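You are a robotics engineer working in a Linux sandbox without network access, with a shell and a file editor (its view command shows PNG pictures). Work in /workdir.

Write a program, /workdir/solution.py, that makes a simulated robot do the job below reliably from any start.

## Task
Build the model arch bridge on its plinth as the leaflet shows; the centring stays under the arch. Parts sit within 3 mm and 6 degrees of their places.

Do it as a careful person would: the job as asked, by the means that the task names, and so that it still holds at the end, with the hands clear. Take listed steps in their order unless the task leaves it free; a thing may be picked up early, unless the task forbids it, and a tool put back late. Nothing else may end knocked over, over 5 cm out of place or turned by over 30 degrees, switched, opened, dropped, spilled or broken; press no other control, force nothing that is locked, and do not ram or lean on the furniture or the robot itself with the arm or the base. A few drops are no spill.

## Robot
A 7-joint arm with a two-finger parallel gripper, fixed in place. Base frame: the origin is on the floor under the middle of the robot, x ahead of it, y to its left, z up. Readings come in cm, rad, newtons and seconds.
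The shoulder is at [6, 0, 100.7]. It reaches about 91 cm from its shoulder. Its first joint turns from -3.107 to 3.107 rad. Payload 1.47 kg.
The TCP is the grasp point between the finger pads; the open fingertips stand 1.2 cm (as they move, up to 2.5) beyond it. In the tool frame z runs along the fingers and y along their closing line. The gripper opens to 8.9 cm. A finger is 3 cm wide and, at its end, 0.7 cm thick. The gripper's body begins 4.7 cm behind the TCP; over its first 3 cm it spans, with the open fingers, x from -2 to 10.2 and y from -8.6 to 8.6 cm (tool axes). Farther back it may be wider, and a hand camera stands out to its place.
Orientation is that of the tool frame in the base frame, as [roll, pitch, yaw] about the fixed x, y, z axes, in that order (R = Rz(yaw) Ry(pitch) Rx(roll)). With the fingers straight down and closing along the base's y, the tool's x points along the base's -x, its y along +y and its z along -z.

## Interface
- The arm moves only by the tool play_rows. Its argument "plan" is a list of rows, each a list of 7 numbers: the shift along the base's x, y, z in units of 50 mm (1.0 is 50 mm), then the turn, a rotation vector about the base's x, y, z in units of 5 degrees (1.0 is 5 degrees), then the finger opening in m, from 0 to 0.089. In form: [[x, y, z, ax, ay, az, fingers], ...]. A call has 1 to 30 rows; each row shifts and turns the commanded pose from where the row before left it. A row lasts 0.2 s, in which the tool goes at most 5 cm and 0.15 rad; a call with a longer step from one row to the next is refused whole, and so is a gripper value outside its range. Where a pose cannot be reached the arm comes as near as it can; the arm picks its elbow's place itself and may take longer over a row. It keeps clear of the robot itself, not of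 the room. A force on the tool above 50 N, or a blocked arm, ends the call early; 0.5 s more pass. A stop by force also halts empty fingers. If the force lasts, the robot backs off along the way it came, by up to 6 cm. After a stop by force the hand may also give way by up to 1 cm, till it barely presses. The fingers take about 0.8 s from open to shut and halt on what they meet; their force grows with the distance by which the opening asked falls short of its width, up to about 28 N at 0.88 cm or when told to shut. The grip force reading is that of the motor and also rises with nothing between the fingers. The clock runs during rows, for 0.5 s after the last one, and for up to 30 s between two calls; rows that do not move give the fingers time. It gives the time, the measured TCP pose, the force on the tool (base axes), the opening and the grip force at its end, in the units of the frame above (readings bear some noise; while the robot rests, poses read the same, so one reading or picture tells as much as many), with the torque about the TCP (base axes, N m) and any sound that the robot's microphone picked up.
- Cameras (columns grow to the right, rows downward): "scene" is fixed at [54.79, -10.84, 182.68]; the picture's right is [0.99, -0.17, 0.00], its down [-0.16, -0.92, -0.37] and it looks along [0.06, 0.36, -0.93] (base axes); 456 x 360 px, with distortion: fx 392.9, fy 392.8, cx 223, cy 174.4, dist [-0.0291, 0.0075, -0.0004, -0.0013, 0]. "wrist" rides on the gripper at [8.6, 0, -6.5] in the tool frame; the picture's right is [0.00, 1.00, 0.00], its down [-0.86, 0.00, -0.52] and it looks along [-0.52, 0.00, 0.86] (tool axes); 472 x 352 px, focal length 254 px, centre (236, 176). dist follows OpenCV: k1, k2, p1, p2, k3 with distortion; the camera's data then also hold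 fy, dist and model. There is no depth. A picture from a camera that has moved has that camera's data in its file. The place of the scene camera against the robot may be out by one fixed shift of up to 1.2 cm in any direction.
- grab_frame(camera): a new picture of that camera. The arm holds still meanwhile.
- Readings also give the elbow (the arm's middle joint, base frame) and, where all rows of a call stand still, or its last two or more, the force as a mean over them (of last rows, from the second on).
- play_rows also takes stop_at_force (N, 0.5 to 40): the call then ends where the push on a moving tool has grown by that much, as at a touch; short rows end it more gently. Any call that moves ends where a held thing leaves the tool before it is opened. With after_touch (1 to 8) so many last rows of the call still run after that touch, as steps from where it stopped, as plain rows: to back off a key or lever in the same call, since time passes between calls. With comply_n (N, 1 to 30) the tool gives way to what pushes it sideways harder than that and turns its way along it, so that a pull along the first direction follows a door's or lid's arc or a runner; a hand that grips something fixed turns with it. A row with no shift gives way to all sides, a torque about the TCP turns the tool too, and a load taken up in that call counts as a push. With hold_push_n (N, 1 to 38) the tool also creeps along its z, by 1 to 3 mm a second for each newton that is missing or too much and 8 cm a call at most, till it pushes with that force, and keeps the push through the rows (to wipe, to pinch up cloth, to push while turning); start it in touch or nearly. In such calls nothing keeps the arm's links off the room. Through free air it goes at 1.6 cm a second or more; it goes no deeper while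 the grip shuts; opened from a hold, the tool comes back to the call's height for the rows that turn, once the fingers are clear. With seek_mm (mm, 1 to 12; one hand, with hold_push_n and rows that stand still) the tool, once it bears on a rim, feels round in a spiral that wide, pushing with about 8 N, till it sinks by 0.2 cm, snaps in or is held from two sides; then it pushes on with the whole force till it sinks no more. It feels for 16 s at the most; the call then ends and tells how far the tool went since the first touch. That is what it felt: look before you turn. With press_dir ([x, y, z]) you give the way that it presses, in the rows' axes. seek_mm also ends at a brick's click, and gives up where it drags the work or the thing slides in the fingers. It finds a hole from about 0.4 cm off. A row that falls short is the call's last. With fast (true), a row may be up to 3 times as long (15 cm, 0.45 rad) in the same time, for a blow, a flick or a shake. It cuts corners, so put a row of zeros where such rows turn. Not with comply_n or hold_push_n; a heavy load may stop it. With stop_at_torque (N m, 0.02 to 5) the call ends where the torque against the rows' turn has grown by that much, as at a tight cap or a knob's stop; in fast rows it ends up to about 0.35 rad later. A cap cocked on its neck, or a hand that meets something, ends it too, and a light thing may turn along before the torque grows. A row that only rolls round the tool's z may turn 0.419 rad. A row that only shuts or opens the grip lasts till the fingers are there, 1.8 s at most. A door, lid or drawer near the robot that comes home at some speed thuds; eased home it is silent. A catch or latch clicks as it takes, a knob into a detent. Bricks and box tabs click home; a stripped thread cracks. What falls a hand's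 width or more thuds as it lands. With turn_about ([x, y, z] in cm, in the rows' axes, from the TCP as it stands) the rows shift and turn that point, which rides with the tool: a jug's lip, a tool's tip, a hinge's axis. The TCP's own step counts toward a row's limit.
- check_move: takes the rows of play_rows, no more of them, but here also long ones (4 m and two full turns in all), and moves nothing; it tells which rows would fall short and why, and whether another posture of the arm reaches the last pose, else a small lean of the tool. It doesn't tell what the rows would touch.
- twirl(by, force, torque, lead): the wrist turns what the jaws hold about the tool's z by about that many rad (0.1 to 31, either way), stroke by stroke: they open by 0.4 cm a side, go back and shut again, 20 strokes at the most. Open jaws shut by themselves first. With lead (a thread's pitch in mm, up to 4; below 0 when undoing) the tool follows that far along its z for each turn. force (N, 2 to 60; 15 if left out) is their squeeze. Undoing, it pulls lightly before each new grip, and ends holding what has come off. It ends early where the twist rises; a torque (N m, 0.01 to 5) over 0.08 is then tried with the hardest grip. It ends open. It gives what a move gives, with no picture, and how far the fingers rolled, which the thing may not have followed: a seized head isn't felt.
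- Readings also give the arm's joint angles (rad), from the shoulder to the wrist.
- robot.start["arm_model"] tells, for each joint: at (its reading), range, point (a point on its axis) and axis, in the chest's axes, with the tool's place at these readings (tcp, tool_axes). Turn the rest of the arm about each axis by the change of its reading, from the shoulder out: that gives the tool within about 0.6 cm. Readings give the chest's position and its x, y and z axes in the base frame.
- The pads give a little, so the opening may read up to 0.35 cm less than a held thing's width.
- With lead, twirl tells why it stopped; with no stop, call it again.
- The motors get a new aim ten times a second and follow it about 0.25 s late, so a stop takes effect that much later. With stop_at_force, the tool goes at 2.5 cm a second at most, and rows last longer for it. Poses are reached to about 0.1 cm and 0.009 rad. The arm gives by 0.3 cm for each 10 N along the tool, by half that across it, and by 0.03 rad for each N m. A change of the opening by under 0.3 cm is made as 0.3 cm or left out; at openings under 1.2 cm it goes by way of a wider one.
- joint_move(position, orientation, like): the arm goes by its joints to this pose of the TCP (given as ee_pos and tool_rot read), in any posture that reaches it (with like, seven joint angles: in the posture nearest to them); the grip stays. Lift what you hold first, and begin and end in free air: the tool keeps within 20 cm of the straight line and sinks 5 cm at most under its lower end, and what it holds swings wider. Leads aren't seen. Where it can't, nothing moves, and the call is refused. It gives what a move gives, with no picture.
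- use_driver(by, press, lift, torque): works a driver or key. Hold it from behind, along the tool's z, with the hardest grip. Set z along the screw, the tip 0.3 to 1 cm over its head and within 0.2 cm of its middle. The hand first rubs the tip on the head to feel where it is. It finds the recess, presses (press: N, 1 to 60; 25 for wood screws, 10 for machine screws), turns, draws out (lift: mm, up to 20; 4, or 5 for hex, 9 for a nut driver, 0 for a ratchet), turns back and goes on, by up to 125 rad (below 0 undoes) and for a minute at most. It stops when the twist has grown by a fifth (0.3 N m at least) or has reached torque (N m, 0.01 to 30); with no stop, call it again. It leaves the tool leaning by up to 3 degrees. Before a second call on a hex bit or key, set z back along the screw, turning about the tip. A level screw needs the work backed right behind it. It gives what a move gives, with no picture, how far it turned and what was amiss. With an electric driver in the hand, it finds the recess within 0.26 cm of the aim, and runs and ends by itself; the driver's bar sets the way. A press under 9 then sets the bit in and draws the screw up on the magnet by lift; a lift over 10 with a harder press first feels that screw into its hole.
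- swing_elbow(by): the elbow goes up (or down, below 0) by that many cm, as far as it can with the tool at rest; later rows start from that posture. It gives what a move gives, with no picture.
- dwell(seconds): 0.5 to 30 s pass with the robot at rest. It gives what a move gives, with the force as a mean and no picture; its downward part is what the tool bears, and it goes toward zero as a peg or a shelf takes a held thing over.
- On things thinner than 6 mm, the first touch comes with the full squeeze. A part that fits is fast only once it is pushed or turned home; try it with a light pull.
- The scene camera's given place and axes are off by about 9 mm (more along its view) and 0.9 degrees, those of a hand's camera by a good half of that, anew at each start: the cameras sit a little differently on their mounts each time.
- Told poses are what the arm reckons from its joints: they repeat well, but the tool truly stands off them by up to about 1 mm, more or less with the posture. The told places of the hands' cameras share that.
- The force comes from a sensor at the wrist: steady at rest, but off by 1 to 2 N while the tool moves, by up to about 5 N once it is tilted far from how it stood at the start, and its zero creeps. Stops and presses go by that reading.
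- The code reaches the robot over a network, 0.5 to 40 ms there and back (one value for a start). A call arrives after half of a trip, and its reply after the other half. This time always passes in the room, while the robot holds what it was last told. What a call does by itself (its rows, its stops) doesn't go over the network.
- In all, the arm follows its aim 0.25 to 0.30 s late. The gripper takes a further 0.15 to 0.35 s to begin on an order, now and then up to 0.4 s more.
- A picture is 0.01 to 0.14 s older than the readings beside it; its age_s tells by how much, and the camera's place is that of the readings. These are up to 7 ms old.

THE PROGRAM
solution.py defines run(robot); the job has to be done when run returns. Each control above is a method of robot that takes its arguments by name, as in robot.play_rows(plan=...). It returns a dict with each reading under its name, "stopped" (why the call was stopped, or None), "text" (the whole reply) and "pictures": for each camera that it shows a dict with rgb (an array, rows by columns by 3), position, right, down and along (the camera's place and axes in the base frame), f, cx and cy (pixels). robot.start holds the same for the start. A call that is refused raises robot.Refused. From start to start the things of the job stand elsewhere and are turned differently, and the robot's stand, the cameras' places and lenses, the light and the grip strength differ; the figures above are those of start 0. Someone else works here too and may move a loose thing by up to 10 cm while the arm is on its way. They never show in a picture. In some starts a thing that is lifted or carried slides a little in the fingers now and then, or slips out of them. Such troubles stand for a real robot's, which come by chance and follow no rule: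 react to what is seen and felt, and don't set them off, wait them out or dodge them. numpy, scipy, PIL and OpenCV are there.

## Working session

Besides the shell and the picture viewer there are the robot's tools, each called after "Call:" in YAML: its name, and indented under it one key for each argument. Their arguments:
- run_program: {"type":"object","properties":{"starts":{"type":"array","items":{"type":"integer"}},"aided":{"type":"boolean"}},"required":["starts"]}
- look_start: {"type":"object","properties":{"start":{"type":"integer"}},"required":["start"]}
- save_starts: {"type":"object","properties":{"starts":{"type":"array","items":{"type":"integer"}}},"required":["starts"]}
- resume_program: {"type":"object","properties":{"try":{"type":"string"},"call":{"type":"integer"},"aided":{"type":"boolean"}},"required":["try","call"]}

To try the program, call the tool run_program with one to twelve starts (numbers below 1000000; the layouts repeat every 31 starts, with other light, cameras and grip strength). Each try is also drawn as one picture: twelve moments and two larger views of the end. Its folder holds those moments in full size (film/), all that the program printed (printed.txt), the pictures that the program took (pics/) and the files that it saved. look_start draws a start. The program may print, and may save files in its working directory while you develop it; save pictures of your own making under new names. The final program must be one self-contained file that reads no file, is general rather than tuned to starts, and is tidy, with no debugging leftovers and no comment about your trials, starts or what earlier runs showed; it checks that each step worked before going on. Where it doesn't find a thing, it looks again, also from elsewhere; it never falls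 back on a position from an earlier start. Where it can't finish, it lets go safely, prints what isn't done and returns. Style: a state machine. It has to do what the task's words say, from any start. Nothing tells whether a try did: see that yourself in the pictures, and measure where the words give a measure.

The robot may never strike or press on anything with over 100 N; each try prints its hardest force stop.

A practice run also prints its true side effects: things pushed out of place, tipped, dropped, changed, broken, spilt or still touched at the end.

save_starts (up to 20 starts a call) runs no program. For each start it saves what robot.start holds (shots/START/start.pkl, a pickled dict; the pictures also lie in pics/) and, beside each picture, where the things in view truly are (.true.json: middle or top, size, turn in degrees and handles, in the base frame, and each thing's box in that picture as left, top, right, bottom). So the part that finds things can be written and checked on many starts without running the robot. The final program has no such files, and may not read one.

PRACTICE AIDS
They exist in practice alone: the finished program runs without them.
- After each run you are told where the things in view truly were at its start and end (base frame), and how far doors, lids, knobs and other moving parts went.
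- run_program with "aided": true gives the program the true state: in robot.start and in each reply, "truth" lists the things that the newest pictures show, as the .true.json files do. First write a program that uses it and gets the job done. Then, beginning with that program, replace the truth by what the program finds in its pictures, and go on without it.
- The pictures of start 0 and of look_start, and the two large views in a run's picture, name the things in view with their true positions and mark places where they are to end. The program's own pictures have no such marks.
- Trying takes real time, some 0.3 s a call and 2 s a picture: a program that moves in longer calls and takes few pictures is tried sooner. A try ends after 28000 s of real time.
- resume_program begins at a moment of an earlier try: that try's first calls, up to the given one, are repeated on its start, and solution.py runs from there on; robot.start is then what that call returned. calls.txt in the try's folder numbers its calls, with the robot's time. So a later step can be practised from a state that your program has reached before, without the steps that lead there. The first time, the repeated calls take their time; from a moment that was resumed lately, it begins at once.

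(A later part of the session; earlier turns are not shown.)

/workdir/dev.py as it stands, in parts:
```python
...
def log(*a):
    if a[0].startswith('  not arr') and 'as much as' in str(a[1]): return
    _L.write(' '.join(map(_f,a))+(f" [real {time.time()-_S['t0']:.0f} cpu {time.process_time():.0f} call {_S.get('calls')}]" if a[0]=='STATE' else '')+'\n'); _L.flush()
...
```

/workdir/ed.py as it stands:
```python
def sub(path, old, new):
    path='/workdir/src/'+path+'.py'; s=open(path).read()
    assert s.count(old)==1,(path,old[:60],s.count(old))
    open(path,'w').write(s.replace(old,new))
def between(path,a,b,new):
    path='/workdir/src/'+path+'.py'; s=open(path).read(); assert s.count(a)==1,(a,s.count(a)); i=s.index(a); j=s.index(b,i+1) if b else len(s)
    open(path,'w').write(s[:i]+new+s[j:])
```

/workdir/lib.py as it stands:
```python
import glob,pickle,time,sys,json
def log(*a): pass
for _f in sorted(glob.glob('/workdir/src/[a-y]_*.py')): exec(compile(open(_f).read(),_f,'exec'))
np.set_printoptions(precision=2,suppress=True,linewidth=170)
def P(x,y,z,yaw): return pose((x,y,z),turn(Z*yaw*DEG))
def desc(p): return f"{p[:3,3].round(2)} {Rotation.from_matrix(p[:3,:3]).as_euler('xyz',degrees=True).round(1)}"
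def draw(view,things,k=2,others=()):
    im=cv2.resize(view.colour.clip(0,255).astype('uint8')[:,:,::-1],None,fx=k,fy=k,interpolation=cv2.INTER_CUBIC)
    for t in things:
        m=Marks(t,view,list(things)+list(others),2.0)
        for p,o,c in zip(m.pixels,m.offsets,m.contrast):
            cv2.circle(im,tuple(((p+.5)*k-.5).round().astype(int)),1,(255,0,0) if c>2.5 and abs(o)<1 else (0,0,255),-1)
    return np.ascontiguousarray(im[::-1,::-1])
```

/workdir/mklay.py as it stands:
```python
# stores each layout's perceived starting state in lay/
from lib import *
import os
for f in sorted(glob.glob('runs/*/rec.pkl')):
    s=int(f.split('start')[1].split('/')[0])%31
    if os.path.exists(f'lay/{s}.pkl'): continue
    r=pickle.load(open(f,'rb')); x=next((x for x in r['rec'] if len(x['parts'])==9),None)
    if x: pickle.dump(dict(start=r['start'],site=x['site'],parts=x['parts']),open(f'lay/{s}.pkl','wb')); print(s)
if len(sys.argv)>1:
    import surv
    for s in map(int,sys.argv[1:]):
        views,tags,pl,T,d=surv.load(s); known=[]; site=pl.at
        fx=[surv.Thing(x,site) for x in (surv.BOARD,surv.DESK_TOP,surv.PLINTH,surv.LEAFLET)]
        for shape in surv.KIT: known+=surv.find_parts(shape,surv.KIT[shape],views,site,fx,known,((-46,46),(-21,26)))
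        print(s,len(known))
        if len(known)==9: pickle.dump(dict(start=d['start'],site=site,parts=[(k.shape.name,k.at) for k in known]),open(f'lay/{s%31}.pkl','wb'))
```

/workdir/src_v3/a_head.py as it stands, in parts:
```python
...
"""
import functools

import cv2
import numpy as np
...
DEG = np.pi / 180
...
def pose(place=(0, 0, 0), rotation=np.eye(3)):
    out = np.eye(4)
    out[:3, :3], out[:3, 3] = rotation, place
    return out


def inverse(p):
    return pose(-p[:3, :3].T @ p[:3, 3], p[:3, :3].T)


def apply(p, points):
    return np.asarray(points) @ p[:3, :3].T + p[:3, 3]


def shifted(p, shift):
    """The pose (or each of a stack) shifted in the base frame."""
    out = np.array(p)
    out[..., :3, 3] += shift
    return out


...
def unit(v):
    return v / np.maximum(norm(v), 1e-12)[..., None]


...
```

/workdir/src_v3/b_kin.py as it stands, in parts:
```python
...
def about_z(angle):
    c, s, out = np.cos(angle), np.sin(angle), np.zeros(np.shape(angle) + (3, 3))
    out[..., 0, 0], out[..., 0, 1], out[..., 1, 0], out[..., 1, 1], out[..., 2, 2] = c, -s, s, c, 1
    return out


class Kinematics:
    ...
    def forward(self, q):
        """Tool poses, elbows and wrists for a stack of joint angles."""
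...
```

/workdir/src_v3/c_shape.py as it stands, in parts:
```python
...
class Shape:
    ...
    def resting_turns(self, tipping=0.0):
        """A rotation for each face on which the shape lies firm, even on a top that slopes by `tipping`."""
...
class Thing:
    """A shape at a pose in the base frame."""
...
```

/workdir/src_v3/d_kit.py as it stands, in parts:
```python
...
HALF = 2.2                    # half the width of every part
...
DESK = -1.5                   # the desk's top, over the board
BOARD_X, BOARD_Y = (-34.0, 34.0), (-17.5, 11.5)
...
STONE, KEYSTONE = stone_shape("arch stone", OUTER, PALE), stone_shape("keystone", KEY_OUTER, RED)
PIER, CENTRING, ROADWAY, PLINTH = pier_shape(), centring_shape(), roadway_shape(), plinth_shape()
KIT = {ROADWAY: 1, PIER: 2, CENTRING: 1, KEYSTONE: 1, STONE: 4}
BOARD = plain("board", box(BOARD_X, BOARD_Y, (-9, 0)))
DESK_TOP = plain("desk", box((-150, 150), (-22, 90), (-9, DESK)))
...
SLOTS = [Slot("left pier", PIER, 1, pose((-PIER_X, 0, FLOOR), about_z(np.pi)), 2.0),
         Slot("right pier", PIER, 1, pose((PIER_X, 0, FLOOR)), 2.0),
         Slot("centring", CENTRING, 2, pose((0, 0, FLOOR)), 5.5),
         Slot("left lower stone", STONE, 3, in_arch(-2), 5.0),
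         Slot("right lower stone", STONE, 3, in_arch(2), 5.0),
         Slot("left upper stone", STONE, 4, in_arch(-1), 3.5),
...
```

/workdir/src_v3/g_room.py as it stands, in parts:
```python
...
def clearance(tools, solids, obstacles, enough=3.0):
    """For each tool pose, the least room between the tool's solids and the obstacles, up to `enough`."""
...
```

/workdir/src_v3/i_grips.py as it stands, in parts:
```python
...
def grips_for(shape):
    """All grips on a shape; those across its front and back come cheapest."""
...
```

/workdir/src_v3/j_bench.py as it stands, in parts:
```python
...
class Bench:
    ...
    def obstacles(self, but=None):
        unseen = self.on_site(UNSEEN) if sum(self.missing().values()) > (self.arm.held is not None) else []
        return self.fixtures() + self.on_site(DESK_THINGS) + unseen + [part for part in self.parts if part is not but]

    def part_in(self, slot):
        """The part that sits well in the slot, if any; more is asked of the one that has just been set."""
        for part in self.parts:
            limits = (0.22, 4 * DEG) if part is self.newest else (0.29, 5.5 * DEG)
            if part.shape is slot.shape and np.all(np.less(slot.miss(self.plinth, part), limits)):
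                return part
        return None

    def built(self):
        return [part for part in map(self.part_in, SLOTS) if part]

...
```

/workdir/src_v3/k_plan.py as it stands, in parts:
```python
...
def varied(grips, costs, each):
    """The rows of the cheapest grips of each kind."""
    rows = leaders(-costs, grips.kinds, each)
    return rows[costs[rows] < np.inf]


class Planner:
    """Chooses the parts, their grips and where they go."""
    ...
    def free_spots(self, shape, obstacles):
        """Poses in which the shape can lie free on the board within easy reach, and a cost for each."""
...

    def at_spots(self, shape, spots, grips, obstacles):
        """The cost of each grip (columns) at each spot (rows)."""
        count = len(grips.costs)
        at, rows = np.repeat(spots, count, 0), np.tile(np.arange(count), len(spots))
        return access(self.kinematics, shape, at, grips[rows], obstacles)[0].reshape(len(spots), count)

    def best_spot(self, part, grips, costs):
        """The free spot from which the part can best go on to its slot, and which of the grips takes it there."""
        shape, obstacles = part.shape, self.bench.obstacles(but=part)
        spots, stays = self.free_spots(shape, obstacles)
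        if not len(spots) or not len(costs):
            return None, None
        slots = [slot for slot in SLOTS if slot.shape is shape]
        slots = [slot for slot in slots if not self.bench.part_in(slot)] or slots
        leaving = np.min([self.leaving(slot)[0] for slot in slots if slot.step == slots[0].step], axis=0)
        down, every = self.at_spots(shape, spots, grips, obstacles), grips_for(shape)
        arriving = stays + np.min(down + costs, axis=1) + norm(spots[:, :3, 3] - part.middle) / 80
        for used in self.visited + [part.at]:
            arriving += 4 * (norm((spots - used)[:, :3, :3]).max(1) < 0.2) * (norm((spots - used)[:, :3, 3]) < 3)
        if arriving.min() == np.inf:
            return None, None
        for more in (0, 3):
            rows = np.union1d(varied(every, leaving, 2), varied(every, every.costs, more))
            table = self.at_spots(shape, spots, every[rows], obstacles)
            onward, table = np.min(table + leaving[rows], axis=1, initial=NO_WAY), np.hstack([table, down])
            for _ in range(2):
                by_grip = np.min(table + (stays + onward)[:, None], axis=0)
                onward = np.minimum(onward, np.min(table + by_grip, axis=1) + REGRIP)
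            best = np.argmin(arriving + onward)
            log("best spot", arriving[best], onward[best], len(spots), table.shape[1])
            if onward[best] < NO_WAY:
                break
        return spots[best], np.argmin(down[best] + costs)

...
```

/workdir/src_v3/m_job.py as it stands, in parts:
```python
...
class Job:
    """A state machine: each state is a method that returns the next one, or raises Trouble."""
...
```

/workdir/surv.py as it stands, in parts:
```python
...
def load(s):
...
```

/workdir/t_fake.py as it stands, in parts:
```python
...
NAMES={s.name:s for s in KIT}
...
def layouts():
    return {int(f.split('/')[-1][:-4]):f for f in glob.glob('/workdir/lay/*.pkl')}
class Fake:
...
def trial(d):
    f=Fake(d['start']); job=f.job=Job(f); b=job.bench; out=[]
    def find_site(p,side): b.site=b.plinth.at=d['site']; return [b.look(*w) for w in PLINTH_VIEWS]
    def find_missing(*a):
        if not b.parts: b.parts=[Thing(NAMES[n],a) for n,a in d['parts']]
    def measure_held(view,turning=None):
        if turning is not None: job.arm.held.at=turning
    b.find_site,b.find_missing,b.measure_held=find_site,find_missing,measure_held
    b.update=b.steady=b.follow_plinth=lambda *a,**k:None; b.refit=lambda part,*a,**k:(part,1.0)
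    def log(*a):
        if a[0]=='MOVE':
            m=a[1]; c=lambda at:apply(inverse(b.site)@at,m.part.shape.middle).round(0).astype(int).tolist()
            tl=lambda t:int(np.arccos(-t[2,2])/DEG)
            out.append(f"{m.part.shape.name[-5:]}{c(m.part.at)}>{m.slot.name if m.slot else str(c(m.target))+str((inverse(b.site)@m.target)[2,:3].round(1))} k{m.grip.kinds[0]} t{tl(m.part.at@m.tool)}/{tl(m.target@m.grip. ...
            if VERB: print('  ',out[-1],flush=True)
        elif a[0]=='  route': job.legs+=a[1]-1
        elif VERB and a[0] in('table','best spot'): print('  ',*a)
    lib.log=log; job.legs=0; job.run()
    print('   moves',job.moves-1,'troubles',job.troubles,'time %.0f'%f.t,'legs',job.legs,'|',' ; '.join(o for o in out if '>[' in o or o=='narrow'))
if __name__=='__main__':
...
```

```bash
cd /workdir && python - <<'EOF'
from ed import *
sub('k_plan','''    def at_spots(self''','''    def leaning_spots(self, shape, obstacles):
        """Poses in which the shape stands on the desk and leans on the board's edge, and a cost for each.

        There a part that has been laid down by its top and bottom can be taken by its front and back.
        """
        edges = [((x, y, 0), np.sign(x) * X) for x in BOARD_X for y in np.arange(-11, 6, 4)]
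        edges += [((x, BOARD_Y[0], 0), -Y) for x in np.arange(-27, 28, 9)]
        spots = []
        for (edge, outwards), side, way_up in itertools.product(edges, (-1, 1), (-1, 1)):
            normal, slope = unit(Z + outwards), unit(Z - outwards)
            at = pose(edge + HALF * normal, np.c_[np.cross(side * normal, way_up * slope), side * normal, way_up * slope])
            spots.append(shifted(at, (DESK - apply(at, shape.corners)[:, 2].min()) / slope[2] * slope))
        spots = self.bench.site @ np.array(spots)
        things = [thing for thing in obstacles if thing.shape not in (BOARD, DESK_TOP)]
        room = clearance(spots, [(solid, 0.0) for solid in shape.solids], things, 3.5)
        return spots[room > 1], 0.3 * (3.5 - room[room > 1]) + 3

    def at_spots(self''')
sub('k_plan','''        spots, stays = self.free_spots(shape, obstacles)
''','''        spots, stays = self.free_spots(shape, obstacles)
        if shape is CENTRING:
            spots, stays = map(np.concatenate, zip((spots, stays), self.leaning_spots(shape, obstacles)))
''')
sub('a_head','import functools\n','import functools\nimport itertools\n')
EOF
cat > t_drop.py <<'EOF'
# t_drop.py <shape> <layouts...>: the fake with one part lying in each of its resting poses when its turn comes
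import lib,t_fake,copy
from lib import *
shape={s.name.split()[-1]:s for s in KIT}[sys.argv[1]]
for L in [int(a) for a in sys.argv[2:] if a[0]!='-']:
    d0=pickle.load(open(f'lay/{L}.pkl','rb')); site=d0['site']; rnd=np.random.default_rng(L)
    step=max(s.step for s in SLOTS if s.shape is shape)
    for R in shape.resting_turns(3*DEG):
        if R[2,2]>.99: continue
        parts=list(d0['parts']); built=[]
        last=[s for s in SLOTS if s.shape is shape][-1]
        for s in SLOTS[:SLOTS.index(last)+1]:
            i=next(i for i,p in enumerate(parts) if p[0]==s.shape.name); p=parts.pop(i)
            if s is not last: built.append((p[0],site@s.ways[0]))
        things=[Thing(t_fake.NAMES[n],a) for n,a in parts+built]+[Thing(PLINTH,site)]
        for _ in range(2000):
            Q=about_z(rnd.uniform(-np.pi,np.pi))@R; o=np.r_[rnd.uniform(-30,30),rnd.uniform(-14,6),0]-Q@shape.middle; o[2]=-(shape.corners@Q[2]).min()
            at=site@pose(o,Q)
            if clearance(at,[(s,0.) for s in shape.solids],things)[0]>.3: break
        print('layout',L,'up',R[2].round(1),flush=True)
        class Done(Exception): pass
        nm=Planner.next_move
        def next_move(self):
            if self.bench.part_in(last): return None
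            return nm(self)
        Planner.next_move=next_move; Job.check=lambda self:None; lib.MOST_MOVES=8
        t=time.time(); t_fake.trial(dict(d0,parts=built+parts+[(shape.name,at)])); Planner.next_move=nm
EOF
sed -i "s/' ; '.join(o for o in out if '>\[' in o or o=='narrow')/' ; '.join(o for o in out if '>[' in o or 't_drop' in sys.argv[0])/" t_fake.py
export OMP_NUM_THREADS=1; python mklay.py >/dev/null; (timeout 570 python t_drop.py centring 1 14 > v/f1.txt 2>&1 &  timeout 570 python t_drop.py centring 7 22 > v/f2.txt 2>&1; wait); cat v/f1.txt v/f2.txt | grep -v "^Not done: left lower" | cut -c1-420
```

```text
layout 1 up [0. 1. 0.]
   moves 2 troubles 0 time 125 legs 9 | tring[-20, 5, 2]>[27, -18, 2][-0.   0.7  0.7] k118 t0/45 ; tring[27, -18, 2]>centring k54 t44/0
layout 1 up [-0.  0. -1.]
   moves 3 troubles 0 time 162 legs 9 | tring[-23, -2, 3]>[27, -18, 2][ 0.   0.7 -0.7] k36 t0/44 ; tring[27, -18, 2]>[27, -18, 2][-0.   0.7  0.7] k118 t45/45 ; tring[27, -18, 2]>centring k54 t44/0
layout 1 up [-0. -1.  0.]
   moves 2 troubles 0 time 124 legs 5 | tring[-25, 3, 2]>[27, -18, 2][ 0.  -0.7  0.7] k135 t9/46 ; tring[27, -18, 2]>centring k18 t44/0
layout 14 up [0. 1. 0.]
   moves 3 troubles 0 time 144 legs 9 | tring[-20, 2, 2]>[-24, -1, 2][0. 1. 0.] k153 t10/10 ; tring[-24, -1, 2]>[-35, 5, 2][0.  0.7 0.7] k123 t49/62 ; tring[-35, 5, 2]>centring k54 t44/0
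layout 14 up [-0.  0. -1.]
   moves 3 troubles 0 time 148 legs 12 | tring[-27, 5, 3]>[-35, 5, 2][ 0.  -0.7 -0.7] k35 t10/45 ; tring[-35, 5, 2]>[35, -11, 2][ 0.  -0.7  0.7] k167 t62/62 ; tring[35, -11, 2]>centring k54 t45/0
layout 14 up [-0. -1.  0.]
   moves 2 troubles 0 time 120 legs 7 | tring[-25, 6, 2]>[-35, 5, 2][-0.  -0.7  0.7] k105 t49/62 ; tring[-35, 5, 2]>centring k18 t44/0
layout 7 up [0. 1. 0.]
Not done: centring, left lower stone, right lower stone, left upper stone, right upper stone, keystone, roadway
   moves 7 troubles 0 time 245 legs 1 | tring[-30, 3, 2]>[-24, 1, 2][0. 1. 0.] k154 t0/0 ; tring[-24, 1, 2]>[-24, 1, 2][0. 1. 0.] k118 t0/0 ; tring[-24, 1, 2]>[-24, 1, 2][-0.  1.  0.] k154 t0/0 ; tring[-24, 1, 2]>[-24, 1, 2][-0.  1.  0.] k154 t0/0 ; tring[-24, 1, 2]>[-24, 1, 2][0. 1. 0.] k118 t0/0 ; tring[-24, 1, 2]>[-24, 1, 2][0. 1. 0.] k118 t0/0 ; tring[-24, 1, 2]>[-24, 5, 2][0. 1. 0.] k118 t0/0 ; tring[-24, 5, 2]>
layout 7 up [-0.  0. -1.]
Not done: centring, left lower stone, right lower stone, left upper stone, right upper stone, keystone, roadway
   moves 7 troubles 0 time 257 legs 6 | tring[-21, 2, 3]>[-24, 1, 3][-0. -0. -1.] k0 t0/0 ; tring[-24, 1, 3]>[-24, 1, 3][-0.  0. -1.] k36 t0/0 ; tring[-24, 1, 3]>[-24, 1, 3][-0. -0. -1.] k36 t0/0 ; tring[-24, 1, 3]>[-24, 1, 3][-0.  0. -1.] k0 t0/0 ; tring[-24, 1, 3]>[-24, 1, 3][-0. -0. -1.] k0 t0/0 ; tring[-24, 1, 3]>[-24, 1, 3][-0.  0. -1.] k0 t0/0 ; tring[-24, 1, 3]>[-24, 1, 3][-0.  0. -1.] k36 t0/0 ; tring[-24, 1,
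layout 7 up [-0. -1.  0.]
Not done: centring, left lower stone, right lower stone, left upper stone, right upper stone, keystone, roadway
   moves 7 troubles 0 time 241 legs 1 | tring[-24, 5, 2]>[-24, 1, 2][-0. -1.  0.] k100 t0/0 ; tring[-24, 1, 2]>[-24, 1, 2][-0. -1.  0.] k100 t0/0 ; tring[-24, 1, 2]>[-24, 1, 2][ 0. -1.  0.] k136 t0/0 ; tring[-24, 1, 2]>[-24, 1, 2][ 0. -1.  0.] k136 t0/0 ; tring[-24, 1, 2]>[-24, 1, 2][-0. -1.  0.] k100 t0/0 ; tring[-24, 1, 2]>[-24, 1, 2][-0. -1.  0.] k100 t0/0 ; tring[-24, 1, 2]>[-24, 5, 2][-0. -1.  0.] k100 t0/0 ; tr
layout 22 up [0. 1. 0.]
   moves 3 troubles 0 time 152 legs 7 | tring[-26, -4, 2]>[-26, -3, 2][-0.  1.  0.] k118 t0/0 ; tring[-26, -3, 2]>[-35, -3, 2][-0.   0.7  0.7] k123 t49/62 ; tring[-35, -3, 2]>centring k54 t45/0
layout 22 up [-0.  0. -1.]
Not done: centring, left lower stone, right lower stone, left upper stone, right upper stone, keystone, roadway
   moves 7 troubles 0 time 283 legs 16 | tring[22, 1, 3]>[-26, -3, 3][-0.  0. -1.] k36 t0/0 ; tring[-26, -3, 3]>[-26, -3, 3][-0. -0. -1.] k0 t0/0 ; tring[-26, -3, 3]>[-24, 5, 3][-0. -0. -1.] k0 t0/0 ; tring[-24, 5, 3]>[-24, 5, 3][-0.  0. -1.] k36 t0/0 ; tring[-24, 5, 3]>[-26, -3, 3][-0. -0. -1.] k36 t0/0 ; tring[-26, -3, 3]>[-26, -3, 3][-0. -0. -1.] k36 t0/0 ; tring[-26, -3, 3]>[-26, -3, 3][-0.  0. -1.] k0 t0/0 ; tri
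layout 22 up [-0. -1.  0.]
   moves 3 troubles 0 time 160 legs 10 | tring[20, 5, 2]>[-26, -3, 2][ 0. -1.  0.] k135 t9/10 ; tring[-26, -3, 2]>[-35, -3, 2][ 0.  -0.7  0.7] k105 t49/62 ; tring[-35, -3, 2]>centring k18 t45/0
```

```bash
cd /workdir && python - <<'EOF'
import pickle,glob
for s in (76,84):
    r=pickle.load(open(f'runs/015_start{s}/rec.pkl','rb')); last=None
    for i,x in enumerate(r['rec']):
        for t in x['truth'] or []:
            if t['name']=='bridge leaflet' and (t['centre'],t['yaw'])!=last: last=(t['centre'],t['yaw']); print(s,i,last)
EOF
sed -n 92,125p runs/015_start91/log.txt | cut -c1-230; grep -n "MOVE\|caught\|gap\|TROUBLE" runs/015_start86/log.txt | cut -c1-200;  grep -n "MOVE" runs/015_start84/log.txt | cut -c1-200
```

```text
76 1 ([73.4, 44.8, 93.3], -46.0)
84 0 ([73.9, 52.1, 93.3], -48.0)
table ['left pier'] [[7.69]]
best spot 7.995 0.333 218 129
MOVE pier mid[33.31 15.64  3.95] rpy[  -0.1    0.3 -154.8] err[-0.15 -0.05  0.01] -> pier mid[24.   3.   5.3] rpy[   0.    0. -150.] err[11.94 -7.69 -1.24] kind 147 open 8.9 | ASKEW z[ 0.08  0.94 -0.34] x[0.  0.3 0.9] tcp[32.2 13.
STATE approach 146.200 [real 502 cpu 84 call 76]
  route 2
picture #19 call81 cam[31.1  0.4 20.5]
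  refit pier 0.823 [-0.043  0.095 -0.022  0.004  0.001 -0.   ]
  part pier mid[33.23 15.67  3.93] rpy[  -0.3    0.2 -154.8] err[-0.19  0.02 -0.  ] 0.821
picture #20 call84 cam[31.6  7.  18.1]
  refit pier 0.892 [-0.04  -0.022  0.008 -0.002  0.003  0.006]
  part pier mid[33.22 15.64  3.94] rpy[  -0.1    0.1 -154.5] err[-0.21  0.01  0.  ] 0.892
STATE take 181.900 [real 546 cpu 84 call 85]
  width 4.080 27.700 [-0.8 -1.1 -0.8]
picture #21 call89 cam[31.9 10.7 19.7]
  held [0.24, 0.16, 0.17, 0.14, 0.18, 0.43, 0.42, 0.43] [-0.291  0.478 -0.341 -0.465  0.011  0.184]
TROUBLE the pier isn't seen in the fingers
STATE recover 186.300 [real 555 cpu 85 call 89]
STATE put_aside 193.300 [real 569 cpu 85 call 91]
  access [2.116] [5.88]
  route 2
  gap 0.170
STATE release 200.400 [real 585 cpu 85 call 94]
STATE inspect 204.600 [real 592 cpu 85 call 96]
  route 2
picture #22 call100 cam[ 29.3 -11.9  21.7]
picture #23 call103 cam[21.8  2.8 27.9]
  plinth 190.000 [0.83, 0.86] [-0.062  0.006 -0.     0.     0.    -0.004]
  steady [-0.039  0.019 -0.013 -0.    -0.    -0.   ] 0.877 223.000 [0.89 0.85]
  steady [ 0.015  0.01  -0.013  0.    -0.001  0.   ] 0.818 96.000 [0.83 0.79]
  refit roadway 0.896 [ 0.138 -0.093  0.168  0.004 -0.003  0.002]
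  refit keystone 0.961 [-0.003 -0.006 -0.154 -0.004  0.01  -0.004]
  refit arch stone 0.963 [ 0.041 -0.115 -0.12  -0.013  0.008  0.005]
  refit arch stone 0.923 [ 0.104 -0.057 -0.104 -0.001 -0.03   0.008]
  refit pier 0.834 [ 0.003 -0.01   0.007 -0.001  0.     0.002]
43:MOVE pier mid[-24.87   5.96   5.37] rpy[  -0.1    0.4 -123.5] err[ 0.12 -0.02  0.12] -> right pier kind 54 open 6.2 | z[ 0.    0.01 -1.  ] x[-0.6 -0.8 -0. ] tcp[-25.2   5.5   7.1] | z[ 0. -0. -1.] 
74:  gap 0.080 [ 0.496 -0.072  2.3  ] [0.07 0.03 0.  ]
90:MOVE pier mid[24.81  4.6   5.37] rpy[   0.1    0.4 -145.1] err[ 0.05 -0.04  0.14] -> left pier kind 21 open 6.2 | z[ 0.42  0.29 -0.86] x[0.7 0.5 0.5] tcp[24.2  4.2  9. ] | z[ 0.5  -0.   -0.87] x[ 0
123:  gap 0.202 [-0.495 -0.073  1.8  ] [-0.03 -0.08  0.02]
142:MOVE centring mid[-24.49  -3.55   3.24] rpy[  -0.6   -0.2 -176.8] err[ 0.05 -0.01  0.1 ] -> centring kind 18 open 6.2 | z[-0.    0.01 -1.  ] x[ 1.   0.1 -0. ] tcp[-24.5  -3.6   5. ] | z[-0. -0. -1
175:  gap 0.062 [-0.     0.283  0.4  ] [ 0.04 -0.01 -0.01]
190:MOVE arch stone mid[ 31.62 -15.02   1.32] rpy[  0.    0.4 149.4] err[ 0.08 -0.03  0.  ] -> left lower stone kind 22 open 6.2 | z[ 0.56 -0.33 -0.76] x[ 0.7 -0.4  0.6] tcp[ 30.1 -14.1   3.4] | z[ 0.
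216:  gap 0.011 [ 0.071 -0.213  0.9  ] [-0.01 -0.05 -0.01]
235:MOVE arch stone mid[-27.17 -11.63   1.33] rpy[ 0.1  0.3 11.5] err[ 0.04  0.08 -0.  ] -> right lower stone kind 13 open 6.2 | z[ 0.75  0.15 -0.65] x[-0.6 -0.1 -0.8] tcp[-28.5 -11.9   3.4] | z[ 0.03
267:  gap 0.252 [-0.283 -0.001  0.8  ] [-0.02  0.    0.  ]
268:  caught [-1.201 -0.639  3.3  ] [3.486 1.692 0.001]
277:  gap 0.255 [-0.212 -0.071  0.6  ] [-0.01 -0.05  0.01]
278:  caught [0.142 0.139 3.   ] [3.911 2.207 0.001]
287:  gap 0.288 [ 0.425 -0.707  0.899] [ 0.06 -0.05 -0.01]
288:  caught [ 0.071 -0.638  2.7  ] [3.522 4.11  0.002]
297:  gap 0.243 [-0.212 -0.354  0.7  ] [ 0.   -0.05  0.  ]
314:MOVE arch stone mid[24.4  -9.81  1.36] rpy[  0.7  -0.1 -72.5] err[ 0.07 -0.04  0.04] -> left upper stone kind 54 open 6.2 | z[ 0.01  0.   -1.  ] x[ 0.3 -1.   0. ] tcp[ 24.5 -10.1   3. ] | z[ 0.41 
341:  gap -0.105 [-0.354  0.211  0.8  ] [-0.01  0.01 -0.01]
359:MOVE arch stone mid[-20.58 -12.53   1.33] rpy[-0.4  0.7 -3.5] err[-0.04  0.07 -0.  ] -> right upper stone kind 16 open 6.2 | z[ 0.33 -0.03 -0.94] x[-0.9  0.1 -0.3] tcp[-21.7 -12.5   3.4] | z[-0.07
369:TROUBLE a part is no longer where it was
398:MOVE arch stone mid[-21.76  -7.19   1.31] rpy[ -0.3  -0.3 179.3] err[ 0.11 -0.01 -0.02] -> right upper stone kind 56 open 6.2 | z[ 0.34  0.   -0.94] x[-0.9  0.  -0.3] tcp[-22.9  -7.2   3.4] | z[-0
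425:  gap 0.077 [0.354 0.07  0.9  ] [0.04 0.08 0.01]
444:MOVE keystone mid[38.28 -2.39  0.39] rpy[ -0.6 -77.3 170.9] err[ 0.02 -0.01  0.16] -> keystone mid[ 20.   -11.     1.86] rpy[ -0. -78. 120.] err[-18.99   6.84   1.64] kind 112 open 4.2 | z[ 0.27  
459:  gap -0.067
473:MOVE keystone mid[ 20.05 -10.97   1.8 ] rpy[  2.  -78.  117.9] err[0.07 0.02 0.07] -> keystone kind 56 open 6.2 | z[-0.43  0.73 -0.53] x[-0.3  0.5  0.8] tcp[ 21.3 -13.1   2.9] | z[ 0.34  0.   -0.9
499:  gap 0.012 [0.071 0.211 1.   ] [-0.03  0.02 -0.02]
516:MOVE roadway mid[ -0.05 -12.97   0.93] rpy[   0.2    0.1 -179. ] err[0.05 0.14 0.1 ] -> roadway kind 18 open 6.2 | z[ 0. -0. -1.] x[1. 0. 0.] tcp[  3.5 -12.9   2.7] | z[ 0. -0. -1.] x[-1. -0. -0.]
543:  gap 0.743 [-0.565 -0.566  0.3  ] [ 0.02 -0.01 -0.01]
544:  caught [-0.848 -0.568  1.7  ] [-3.815  0.271  0.001]
556:  gap -0.059 [-0.353 -0.638  1.3  ] [-0.05 -0.13  0.  ]
42:MOVE pier mid[-29.88   5.28   5.3 ] rpy[ 0.3 -0.1 59.3] err[ 0.09 -0.1   0.08] -> right pier kind 17 open 6.2 | z[ 0.08  0.15 -0.98] x[-0.5 -0.8 -0.2] tcp[-29.6   5.8   9. ] | z[ 0.17  0.   -0.98] 
87:MOVE pier mid[23.99  5.52  5.27] rpy[ -0.   -0.1 137. ] err[-0.01 -0.06 -0.01] -> left pier kind 152 open 5.9 | z[ 0.23  0.25 -0.94] x[0.6 0.7 0.3] tcp[22.8  6.4  7.4] | z[ 0.    0.34 -0.94] x[0.  
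138:MOVE centring mid[-24.48  -3.58   3.22] rpy[  -0.2   -0.3 -176.9] err[ 0.09 -0.07  0.09] -> centring kind 18 open 6.2 | z[-0.  0. -1.] x[ 1.   0.1 -0. ] tcp[-24.5  -3.6   5. ] | z[-0.  0. -1.] x[-
187:MOVE arch stone mid[-18.6  -11.41   1.37] rpy[  0.9  -0.9 131.4] err[0.08 0.05 0.04] -> right lower stone kind 57 open 6.2 | z[ 0.31 -0.37 -0.87] x[-0.6  0.7 -0.5] tcp[-19.6 -10.2   3.6] | z[-0.31
235:MOVE arch stone mid[-27.8  -16.3    1.38] rpy[ -0.2  -0.6 -86.9] err[0.02 0.03 0.05] -> left lower stone kind 15 open 6.2 | z[ 0.02 -0.51 -0.86] x[-0.   0.9 -0.5] tcp[-27.9 -14.6   3.5] | z[ 0.31 
274:MOVE arch stone mid[ 22.92 -12.25   1.39] rpy[   0.2    1.  -178.9] err[ 0.02 -0.02  0.01] -> left upper stone kind 18 open 6.2 | z[ 0.02 -0.   -1.  ] x[1. 0. 0.] tcp[ 23.2 -12.2   3. ] | z[ 0.41 
321:MOVE arch stone mid[31.12 -4.75  1.42] rpy[ 0.2 -1.4 50.5] err[ 0.02 -0.06  0.03] -> right upper stone kind 53 open 6.2 | z[ 0.12  0.15 -0.98] x[0.6 0.8 0.2] tcp[30.7 -5.3  3.3] | z[-0.24  0.   -0
363:MOVE keystone mid[ 30.33 -16.06   1.59] rpy[-0.9  0.5 83. ] err[-0.06 -0.06  0.  ] -> keystone kind 54 open 6.2 | z[ 0.01 -0.01 -1.  ] x[ 0.1  1.  -0. ] tcp[ 30.3 -16.    3.2] | z[-0.  0. -1.] x[-
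408:MOVE keystone mid[-21.96  -2.84   1.68] rpy[  0.1  -0.5 119.4] err[ 0.09 -0.14  0.15] -> keystone kind 54 open 6.2 | z[-0.01  0.01 -1.  ] x[-0.5  0.9  0. ] tcp[-21.9  -2.9   3.3] | z[-0.  0. -1.] 
449:MOVE keystone mid[-22.1   -3.09   1.58] rpy[  -1.1    0.6 -120.5] err[ 0.02 -0.01  0.05] -> keystone kind 54 open 6.2 | z[-0.01  0.02 -1.  ] x[-0.5 -0.9 -0. ] tcp[-22.1  -3.1   3.2] | z[-0.  0. -1
490:MOVE roadway mid[ -0.06 -13.02   0.96] rpy[   0.2    0.2 -178.9] err[-0.    0.05  0.11] -> roadway kind 18 open 6.2 | z[ 0. -0. -1.] x[1. 0. 0.] tcp[  3.5 -12.9   2.7] | z[-0.  0. -1.] x[-1.  0.  
```

```bash
cd /workdir && sed -n 363,480p runs/015_start84/log.txt | grep -v "refit\|picture\|steady\|plinth" | cut -c1-250; python - <<'EOF'
import glob,re,collections
G=collections.defaultdict(list)
for f in glob.glob('runs/01[35]_*/log.txt'):
    cur=None
    for l in open(f):
        if l.startswith('MOVE'): cur=l.split('-> ')[1].split(' kind')[0].replace('left ','').replace('right ','')
        m=re.match(r'  gap (\S+) \[',l)
        if m: G[cur].append(float(m[1]))
for k,v in G.items(): print(k,sorted(round(x,2) for x in v))
EOF
```

```text
MOVE keystone mid[ 30.33 -16.06   1.59] rpy[-0.9  0.5 83. ] err[-0.06 -0.06  0.  ] -> keystone kind 54 open 6.2 | z[ 0.01 -0.01 -1.  ] x[ 0.1  1.  -0. ] tcp[ 30.3 -16.    3.2] | z[-0.  0. -1.] x[-1.  0.  0.] tcp[-0.  -0.  10.8]
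STATE approach 491.300 [real 1106 cpu 110 call 281]
  part keystone mid[ 30.35 -15.98   1.56] rpy[-0.8  0.9 83. ] err[ 0.   -0.02 -0.03] 0.954
  part keystone mid[ 30.31 -15.98   1.57] rpy[-0.3 -1.2 83.1] err[-0.02  0.01 -0.02] 0.928
STATE take 511.200 [real 1133 cpu 111 call 289]
  width 4.410 28.200 [ 0.1 -0.2  0.1]
  held [0.98] [-0.125 -0.013 -0.009  0.006 -0.003 -0.003]
STATE line_up 515.400 [real 1142 cpu 111 call 293]
  access [1.605] [6.21]
  route 3
  held [0.84, 0.8, 0.56, 0.46, 0.74, 0.64, 0.56, 0.82, 0.72, 0.74, 0.62, 0.67] [-0.112 -0.003  0.075 -0.006 -0.022 -0.002]
  held [0.89, 0.84, 0.59, 0.25, 0.74, 0.43, 0.37, 0.86, 0.47, 0.74, 0.62, 0.65] [-0.029 -0.002  0.009 -0.004 -0.004 -0.001]
  hover miss [-0.012  0.042  0.079  0.001  0.012 -0.   ] [-0.057  0.01  -0.078 -0.001 -0.005 -0.001]
  held [0.89, 0.84, 0.63, 0.33, 0.75, 0.73, 0.27, 0.83, 0.5, 0.75, 0.65, 0.66] [-0.01   0.002  0.008 -0.002 -0.001 -0.002]
  hover miss [ 0.037 -0.034  0.081 -0.002  0.003 -0.002] [-0.058  0.027 -0.076  0.001  0.     0.001]
  access [inf] [4.41]
STATE put_aside 528.200 [real 1173 cpu 113 call 305]
best spot 0.358 1.025 360 35
  access [0.036] [6.21]
  route 3
  gap -0.115
STATE release 541.000 [real 1206 cpu 116 call 309]
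STATE inspect 545.700 [real 1214 cpu 116 call 311]
  route 2
misses left pier[-0.3 -0.4  0.3]0.3 right pier[0.4 0.1 0.2]0.1 centring[-0.4 -0.2  0.6]0.5 left lower stone[-0.1  0.4  0.2]0.3 right lower stone[0.2 0.5 0.3]0.4 left upper stone[0.1 0.1 0.2]0.4 right upper stone[0.3 0.6 0.2]0.2
STATE choose 555.100 [real 1231 cpu 117 call 318]
table ['keystone'] [[0.92]]
MOVE keystone mid[-21.96  -2.84   1.68] rpy[  0.1  -0.5 119.4] err[ 0.09 -0.14  0.15] -> keystone kind 54 open 6.2 | z[-0.01  0.01 -1.  ] x[-0.5  0.9  0. ] tcp[-21.9  -2.9   3.3] | z[-0.  0. -1.] x[-1.  0.  0.] tcp[ 0.1 -0.1 10.8]
STATE approach 555.100 [real 1234 cpu 120 call 318]
  part keystone mid[-22.08  -2.76   1.65] rpy[ -0.    0.6 119.3] err[0.06 0.01 0.12] 0.931
  part keystone mid[-22.08  -2.77   1.56] rpy[ -0.2   0.4 119.3] err[ 0.06 -0.    0.03] 0.942
STATE take 572.400 [real 1262 cpu 121 call 326]
  width 4.410 28.000 [ 0.3 -0.2  0.1]
  held [0.96] [-0.104  0.018 -0.057 -0.007  0.017  0.004]
STATE line_up 576.800 [real 1272 cpu 121 call 330]
  access [1.606] [6.21]
  route 3
  held [0.91, 0.89, 0.63, 0.19, 0.6, 0.82, 0.67, 0.89, 0.67, 0.77, 0.68, 0.62] [-0.166  0.035  0.125  0.003 -0.023  0.002]
  held [0.94] [-0.006 -0.047  0.001 -0.004 -0.002 -0.004]
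  hover miss [ 0.031  0.083  0.109 -0.003  0.005 -0.002] [-0.013 -0.045 -0.12   0.002 -0.    -0.003]
  access [inf] [4.41]
STATE put_aside 587.300 [real 1298 cpu 122 call 339]
best spot 0.358 1.025 360 35
  access [0.036] [6.21]
  route 3
  gap -0.146
STATE release 600.300 [real 1333 cpu 125 call 343]
STATE inspect 604.200 [real 1340 cpu 125 call 345]
misses left pier[-0.3 -0.4  0.3]0.2 right pier[0.4 0.1 0.2]0.1 centring[-0.4 -0.2  0.6]0.5 left lower stone[-0.1  0.4  0.2]0.3 right lower stone[0.2 0.5 0.3]0.4 left upper stone[0.1 0.1 0.2]0.4 right upper stone[0.3 0.6 0.2]0.2
STATE choose 615.000 [real 1358 cpu 126 call 351]
table ['keystone'] [[0.96]]
MOVE keystone mid[-22.1   -3.09   1.58] rpy[  -1.1    0.6 -120.5] err[ 0.02 -0.01  0.05] -> keystone kind 54 open 6.2 | z[-0.01  0.02 -1.  ] x[-0.5 -0.9 -0. ] tcp[-22.1  -3.1   3.2] | z[-0.  0. -1.] x[-1.  0.  0.] tcp[ 0.1 -0.1 10.8]
STATE approach 615.000 [real 1361 cpu 129 call 351]
  part keystone mid[-22.17  -3.13   1.62] rpy[  -0.6   -0.1 -120.2] err[-0.06  0.01  0.09] 0.990
  part keystone mid[-22.15  -3.15   1.54] rpy[   0.2    0.1 -120.4] err[-0.06 -0.02  0.01] 0.956
STATE take 634.100 [real 1391 cpu 129 call 359]
  width 4.410 27.700 [ 0.2 -0.9  2.2]
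  held [0.85, 0.8, 0.77, 0.27, 0.77, 0.68, 0.25, 0.8, 0.8, 0.77, 0.61, 0.66] [-0.101  0.002  0.089 -0.002 -0.004  0.001]
STATE line_up 639.100 [real 1403 cpu 129 call 363]
  access [1.26] [6.21]
  route 3
  held [0.83, 0.78, 0.62, 0.24, 0.75, 0.22, 0.7, 0.83, 0.82, 0.74, 0.64, 0.62] [-0.055  0.009  0.054 -0.004 -0.003  0.002]
  held [0.89, 0.83, 0.63, 0.22, 0.74, 0.45, 0.33, 0.84, 0.62, 0.73, 0.67, 0.63] [ 0.002 -0.007 -0.006 -0.003 -0.001 -0.004]
  hover miss [ 0.072 -0.021  0.028 -0.003  0.003 -0.004] [-0.104  0.036 -0.048  0.001  0.001 -0.001]
  access [1.424] [6.21]
STATE lower 649.400 [real 1432 cpu 131 call 372]
  gap -0.141 [0.633 0.497 1.101] [-0.08  0.02  0.  ]
STATE release 657.800 [real 1453 cpu 131 call 375]
STATE inspect 661.900 [real 1461 cpu 131 call 377]
pier [-0.07, -0.05, -0.04, -0.04, -0.02, -0.01, 0.0, -0.0, 0.02, 0.02, 0.03, 0.04, 0.04, 0.04, 0.05, 0.06, 0.06, 0.07, 0.07, 0.08, 0.08, 0.08, 0.08, 0.09, 0.1, 0.1, 0.1, 0.1, 0.12, 0.12, 0.13, 0.16, 0.16, 0.2, 0.22, 0.27, 1.35]
centring [-0.07, 0.01, 0.05, 0.06, 0.07, 0.07, 0.1, 0.1, 0.11, 0.11, 0.13, 0.14, 0.15, 0.17, 0.2]
lower stone [-0.09, -0.08, -0.01, -0.01, 0.01, 0.01, 0.03, 0.05, 0.05, 0.06, 0.06, 0.06, 0.07, 0.07, 0.08, 0.08, 0.09, 0.09, 0.1, 0.11, 0.11, 0.11, 0.11, 0.12, 0.13, 0.14, 0.18, 0.19, 0.24, 0.25, 0.26, 0.29]
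upper stone [-0.1, -0.08, -0.08, -0.07, -0.07, -0.05, -0.04, -0.04, -0.03, -0.02, -0.01, 0.0, 0.01, 0.02, 0.02, 0.04, 0.04, 0.05, 0.05, 0.06, 0.06, 0.07, 0.07, 0.08, 0.08, 0.08, 0.1, 0.11, 0.18]
keystone [-0.14, -0.12, -0.08, -0.08, -0.07, -0.03, -0.02, -0.02, -0.0, 0.01, 0.02, 0.02, 0.04, 0.05]
roadway [-0.14, -0.11, -0.1, -0.07, -0.06, -0.03, -0.02, -0.02, -0.0, 0.03, 0.04, 0.04, 0.11, 0.13, 0.37, 0.69, 0.74]
```

```bash
cd /workdir && cat > t_lean.py <<'EOF'
import lib,t_fake
from lib import *
for L in map(int,sys.argv[1:]):
    d=pickle.load(open(f'lay/{L}.pkl','rb')); site=d['site']
    f=t_fake.Fake(d['start']); job=f.job=Job(f); b=job.bench; b.site=b.plinth.at=site
    b.parts=[Thing(t_fake.NAMES[n],a) for n,a in d['parts'] if n not in('pier',)]+[Thing(PIER,site@s.ways[0]) for s in SLOTS[:2]]
    c=[p for p in b.parts if p.shape is CENTRING][0]; G=grips_for(CENTRING); obs=b.obstacles(but=c); bare=[o for o in obs if o.shape not in (STONE,KEYSTONE)]
    sp,_=job.planner.leaning_spots(CENTRING,bare); rows=varied(G,G.costs,6); g=G[rows]
    sp=sp[(sp[:,2,2]>0)&(sp[:,2,1]>0)]; fr=clearance(sp,[(s,0.) for s in CENTRING.solids],[o for o in obs if o.shape not in (BOARD,DESK_TOP)])
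    A,B,C=(job.planner.at_spots(CENTRING,sp,g,o) for o in (obs,bare,[])); z=g.kinds>=100
    print('layout',L)
    for i,s in enumerate(sp): print(apply(inverse(site)@s,CENTRING.middle).round(0),'room %.1f'%fr[i],*[f"Z {T[i,z].min():4.1f} Y {T[i,~z].min():4.1f} |" for T in (A,B,C)])
EOF
OMP_NUM_THREADS=1 python t_lean.py 7 22; grep -n "def finger_solids" -B3 -A22 src/*.py | cut -d- -f3- | cut -c1-150
```

```text
layout 7
[-35. -11.   2.] room 0.3 Z  3.5 Y  inf | Z  3.5 Y  inf | Z  0.9 Y  1.1 |
[-35.  -7.   2.] room 0.3 Z  4.4 Y  inf | Z  4.4 Y  inf | Z  0.9 Y  1.1 |
[-35.  -3.   2.] room 1.6 Z  inf Y  inf | Z  inf Y  inf | Z  0.9 Y  1.2 |
[-35.   1.   2.] room 3.0 Z  inf Y  inf | Z  inf Y  inf | Z  0.9 Y  1.2 |
[-35.   5.   2.] room 3.0 Z  inf Y  inf | Z  inf Y  inf | Z  0.9 Y  1.2 |
[ 35. -11.   2.] room 0.2 Z  4.2 Y  inf | Z  4.2 Y  inf | Z  3.1 Y  1.1 |
[35. -7.  2.] room -2.9 Z  4.5 Y  inf | Z  4.5 Y  inf | Z  3.2 Y  1.1 |
[35. -3.  2.] room -2.9 Z  4.9 Y  inf | Z  4.9 Y  inf | Z  3.6 Y  1.2 |
[35.  1.  2.] room -2.8 Z  inf Y  inf | Z  inf Y  inf | Z  inf Y  1.5 |
[35.  5.  2.] room -1.2 Z  inf Y  inf | Z  inf Y  inf | Z  inf Y  1.5 |
[-27. -18.   2.] room 0.4 Z  2.7 Y  inf | Z  2.7 Y  inf | Z  1.4 Y  1.0 |
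[ 27. -18.   2.] room -2.6 Z  1.9 Y  inf | Z  1.9 Y  inf | Z  1.0 Y  1.7 |
layout 22
[-35. -11.   2.] room 0.8 Z  3.5 Y  inf | Z  3.5 Y  inf | Z  0.9 Y  1.1 |
[-35.  -7.   2.] room 2.5 Z  3.5 Y  inf | Z  3.5 Y  inf | Z  1.0 Y  1.1 |
[-35.  -3.   2.] room 3.0 Z  3.5 Y  inf | Z  3.5 Y  inf | Z  1.0 Y  1.1 |
[-35.   1.   2.] room 3.0 Z  3.5 Y  inf | Z  3.5 Y  inf | Z  1.1 Y  1.2 |
[-35.   5.   2.] room 3.0 Z  3.4 Y  inf | Z  3.4 Y  inf | Z  1.2 Y  1.2 |
[ 35. -11.   2.] room -1.4 Z  2.7 Y  inf | Z  2.7 Y  inf | Z  1.7 Y  1.1 |
[35. -7.  2.] room -2.1 Z  2.8 Y  inf | Z  2.8 Y  inf | Z  2.0 Y  1.2 |
[35. -3.  2.] room -2.1 Z  2.9 Y  inf | Z  2.9 Y  inf | Z  2.2 Y  1.5 |
[35.  1.  2.] room -0.7 Z  4.4 Y  inf | Z  4.4 Y  inf | Z  3.1 Y  1.6 |
[35.  5.  2.] room 2.4 Z  inf Y  inf | Z  inf Y  inf | Z  inf Y  1.8 |
[-27. -18.   2.] room -2.7 Z  2.0 Y  inf | Z  2.0 Y  inf | Z  1.0 Y  1.0 |
[ 27. -18.   2.] room -3.0 Z  2.0 Y  inf | Z  2.0 Y  inf | Z  1.1 Y  1.8 |


@functools.lru_cache(maxsize=64)
src/e_see.py:14:def finger_solids(opening):
    tip, solids = fingertip(opening), []
    for side in (-1, 1):
        for x, (near, far), (back, front) in ((1.5, (0, 0.7), (4.5, 0)), (1.0, (0.5, 1.1), (4.5, 0.5)),
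                                              (1.7, (0.3, 2.2), (6.5, 3.9)), (1.1, (0.5, 4.4), (9.5, 5.6))):
            solids.append(box((-x, x), (side * (opening / 2 + near), side * (opening / 2 + far)),
                              (tip - back, tip - front)))
    return solids


class Mount:
    """How the hand camera truly sits, as a correction to its told pose, and how well that is known."""

    def __init__(self):
        self.correction = np.eye(4)
        self.certainty = np.diag(1 / np.repeat([0.5, 0.015], 3) ** 2)


class View:
    """One picture of the hand camera."""

    def __init__(self, picture, opening, mount):
        axes = np.array([picture["right"], picture["down"], picture["along"]], float).T
```

```bash
cd /workdir && cat > t_lean.py <<'EOF'
import lib,t_fake
from lib import *
print({s.name:len(grips_for(s).costs) for s in KIT})
for L in map(int,sys.argv[1:]):
    d=pickle.load(open(f'lay/{L}.pkl','rb')); site=d['site']
    f=t_fake.Fake(d['start']); job=f.job=Job(f); b=job.bench; b.site=b.plinth.at=site
    b.parts=[Thing(t_fake.NAMES[n],a) for n,a in d['parts'] if n not in('pier',)]+[Thing(PIER,site@s.ways[0]) for s in SLOTS[:2]]
    c=[p for p in b.parts if p.shape is CENTRING][0]; G=grips_for(CENTRING); obs=b.obstacles(but=c); bare=[o for o in obs if o.shape not in (STONE,KEYSTONE)]
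    sp,_=job.planner.leaning_spots(CENTRING,bare); g=G
    sp=sp[(sp[:,2,2]>0)&(sp[:,2,1]>0)]; fr=clearance(sp,[(s,0.) for s in CENTRING.solids],[o for o in obs if o.shape not in (BOARD,DESK_TOP)])
    t=time.time(); A=job.planner.at_spots(CENTRING,sp,g,obs); z=g.kinds>=100
    print('layout',L,A.size/(time.time()-t),'per s')
    def best(T,m):
        k=np.flatnonzero(m)[np.argmin(T[m])]; return f"{T[k]:4.1f} n{np.sum(T[m]<9):3d} k{g.kinds[k]} c{g.contacts[k].round(1)}"
    for i,s in enumerate(sp): print(apply(inverse(site)@s,CENTRING.middle).round(0),'room %.1f'%fr[i],'Z',best(A[i],z),'Y',best(A[i],~z))
EOF
OMP_NUM_THREADS=1 python t_lean.py 7 22
```

```text
{'roadway': 8090, 'pier': 9716, 'centring': 8816, 'keystone': 19004, 'arch stone': 18038}
layout 7 17829.32409103051 per s
[-35. -11.   2.] room 0.3 Z  3.5 n 16 k159 c[-0.   1.2  3.2] Y  4.5 n  8 k56 c[3.1 0.  4.8]
[-35.  -7.   2.] room 0.3 Z  4.4 n  2 k124 c[-0.4  1.5  3.2] Y  1.8 n168 k18 c[1.1 0.  5.3]
[-35.  -3.   2.] room 1.6 Z  inf n  0 k100 c[ 1.2 -1.1  3.2] Y  1.5 n328 k54 c[0.  0.  5.4]
[-35.   1.   2.] room 3.0 Z  inf n  0 k100 c[ 1.2 -1.1  3.2] Y  1.5 n323 k54 c[0.  0.  5.4]
[-35.   5.   2.] room 3.0 Z  inf n  0 k100 c[ 1.2 -1.1  3.2] Y  1.5 n241 k54 c[0.  0.  5.4]
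[ 35. -11.   2.] room 0.2 Z  4.2 n  2 k112 c[0.4 1.5 3.2] Y  1.6 n 94 k18 c[-0.6  0.   5.4]
[35. -7.  2.] room -2.9 Z  4.5 n  2 k148 c[0.4 1.5 3.2] Y  2.2 n 62 k56 c[1.  0.  5.5]
[35. -3.  2.] room -2.9 Z  4.9 n  1 k148 c[0.4 1.5 3.2] Y  inf n  0 k0 c[-5.5  0.   1. ]
[35.  1.  2.] room -2.8 Z  inf n  0 k100 c[ 1.2 -1.1  3.2] Y  1.8 n 78 k18 c[-1.1  0.   5.3]
[35.  5.  2.] room -1.2 Z  inf n  0 k100 c[ 1.2 -1.1  3.2] Y  1.5 n144 k18 c[0.  0.  5.4]
[-27. -18.   2.] room 0.4 Z  2.2 n198 k116 c[-0.1  1.2  3.2] Y  4.2 n 10 k54 c[-3.4  0.   4.7]
[ 27. -18.   2.] room -2.6 Z  1.5 n275 k154 c[-0.   1.1  3.2] Y  inf n  0 k0 c[-5.5  0.   1. ]
layout 22 16862.605254253314 per s
[-35. -11.   2.] room 0.8 Z  3.5 n 16 k123 c[-0.   1.2  3.2] Y  1.5 n216 k54 c[0.  0.  5.4]
[-35.  -7.   2.] room 2.5 Z  3.5 n 14 k123 c[-0.   1.2  3.2] Y  1.5 n338 k54 c[0.  0.  5.4]
[-35.  -3.   2.] room 3.0 Z  3.5 n 10 k123 c[-0.   1.2  3.2] Y  1.5 n334 k54 c[0.  0.  5.4]
[-35.   1.   2.] room 3.0 Z  3.5 n 10 k123 c[-0.   1.2  3.2] Y  1.5 n292 k54 c[0.  0.  5.4]
[-35.   5.   2.] room 3.0 Z  3.4 n 10 k123 c[-0.   1.2  3.2] Y  1.5 n234 k54 c[0.  0.  5.4]
[ 35. -11.   2.] room -1.4 Z  2.4 n 42 k150 c[0.  1.4 3.2] Y  2.9 n 10 k15 c[-0.5  0.   5.7]
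[35. -7.  2.] room -2.1 Z  2.8 n 24 k149 c[-0.3  1.4  3.2] Y  4.1 n  2 k16 c[2.6 0.  5.1]
[35. -3.  2.] room -2.1 Z  2.9 n 14 k149 c[0.3 1.4 3.2] Y  3.5 n 18 k18 c[-3.4  0.   4.7]
[35.  1.  2.] room -0.7 Z  4.4 n  2 k148 c[0.4 1.5 3.2] Y  1.5 n141 k18 c[0.  0.  5.4]
[35.  5.  2.] room 2.4 Z  inf n  0 k100 c[ 1.2 -1.1  3.2] Y  1.7 n155 k19 c[-0.2  0.   5.4]
[-27. -18.   2.] room -2.7 Z  1.6 n296 k118 c[-0.   1.1  3.2] Y  4.7 n  6 k55 c[-2.9  0.   5.1]
[ 27. -18.   2.] room -3.0 Z  1.6 n294 k154 c[-0.   1.1  3.2] Y  inf n  0 k0 c[-5.5  0.   1. ]
```

```bash
cd /workdir && cat >> t_lean.py <<'EOF'
    m=np.flatnonzero((g.kinds==118)|(g.kinds==154))
    for o in [None]+obs: print(o and o.shape.name, job.planner.at_spots(CENTRING,sp[3:4],g[m],[o] if o else []).min())
    T=job.planner.at_spots(CENTRING,sp[3:4],g[m],[])[0]; k=m[np.argmin(T)]; t=sp[3]@g.tools[k]; q=job.arm.kinematics.best(t)[0]
    print(desc(inverse(site)@t),q,[apply(inverse(site),p) for p in job.arm.kinematics.forward(q)[1:]])
EOF
OMP_NUM_THREADS=1 python t_lean.py 7 | tail -20
```

```text
[35. -3.  2.] room -2.9 Z  4.9 n  1 k148 c[0.4 1.5 3.2] Y  inf n  0 k0 c[-5.5  0.   1. ]
[35.  1.  2.] room -2.8 Z  inf n  0 k100 c[ 1.2 -1.1  3.2] Y  1.8 n 78 k18 c[-1.1  0.   5.3]
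[35.  5.  2.] room -1.2 Z  inf n  0 k100 c[ 1.2 -1.1  3.2] Y  1.5 n144 k18 c[0.  0.  5.4]
[-27. -18.   2.] room 0.4 Z  2.2 n198 k116 c[-0.1  1.2  3.2] Y  4.2 n 10 k54 c[-3.4  0.   4.7]
[ 27. -18.   2.] room -2.6 Z  1.5 n275 k154 c[-0.   1.1  3.2] Y  inf n  0 k0 c[-5.5  0.   1. ]
None 0.944006258148363
board 0.944006258148363
desk 1.478288746667343
leaflet 0.944006258148363
plinth 0.944006258148363
things on the desk inf
roadway 0.944006258148363
keystone 0.944006258148363
arch stone 0.944006258148363
arch stone 0.944006258148363
arch stone 0.944006258148363
arch stone 0.944006258148363
pier 0.944006258148363
pier 0.944006258148363
[-34.54   1.     2.02] [-135.    0.  -90.] [[ 1.39  0.7  -0.12  1.54 -0.6   1.38 -2.38]] [array([[-33.79, -32.85,  38.01]]), array([[-48.3 ,  -4.53,  23.17]])]
```

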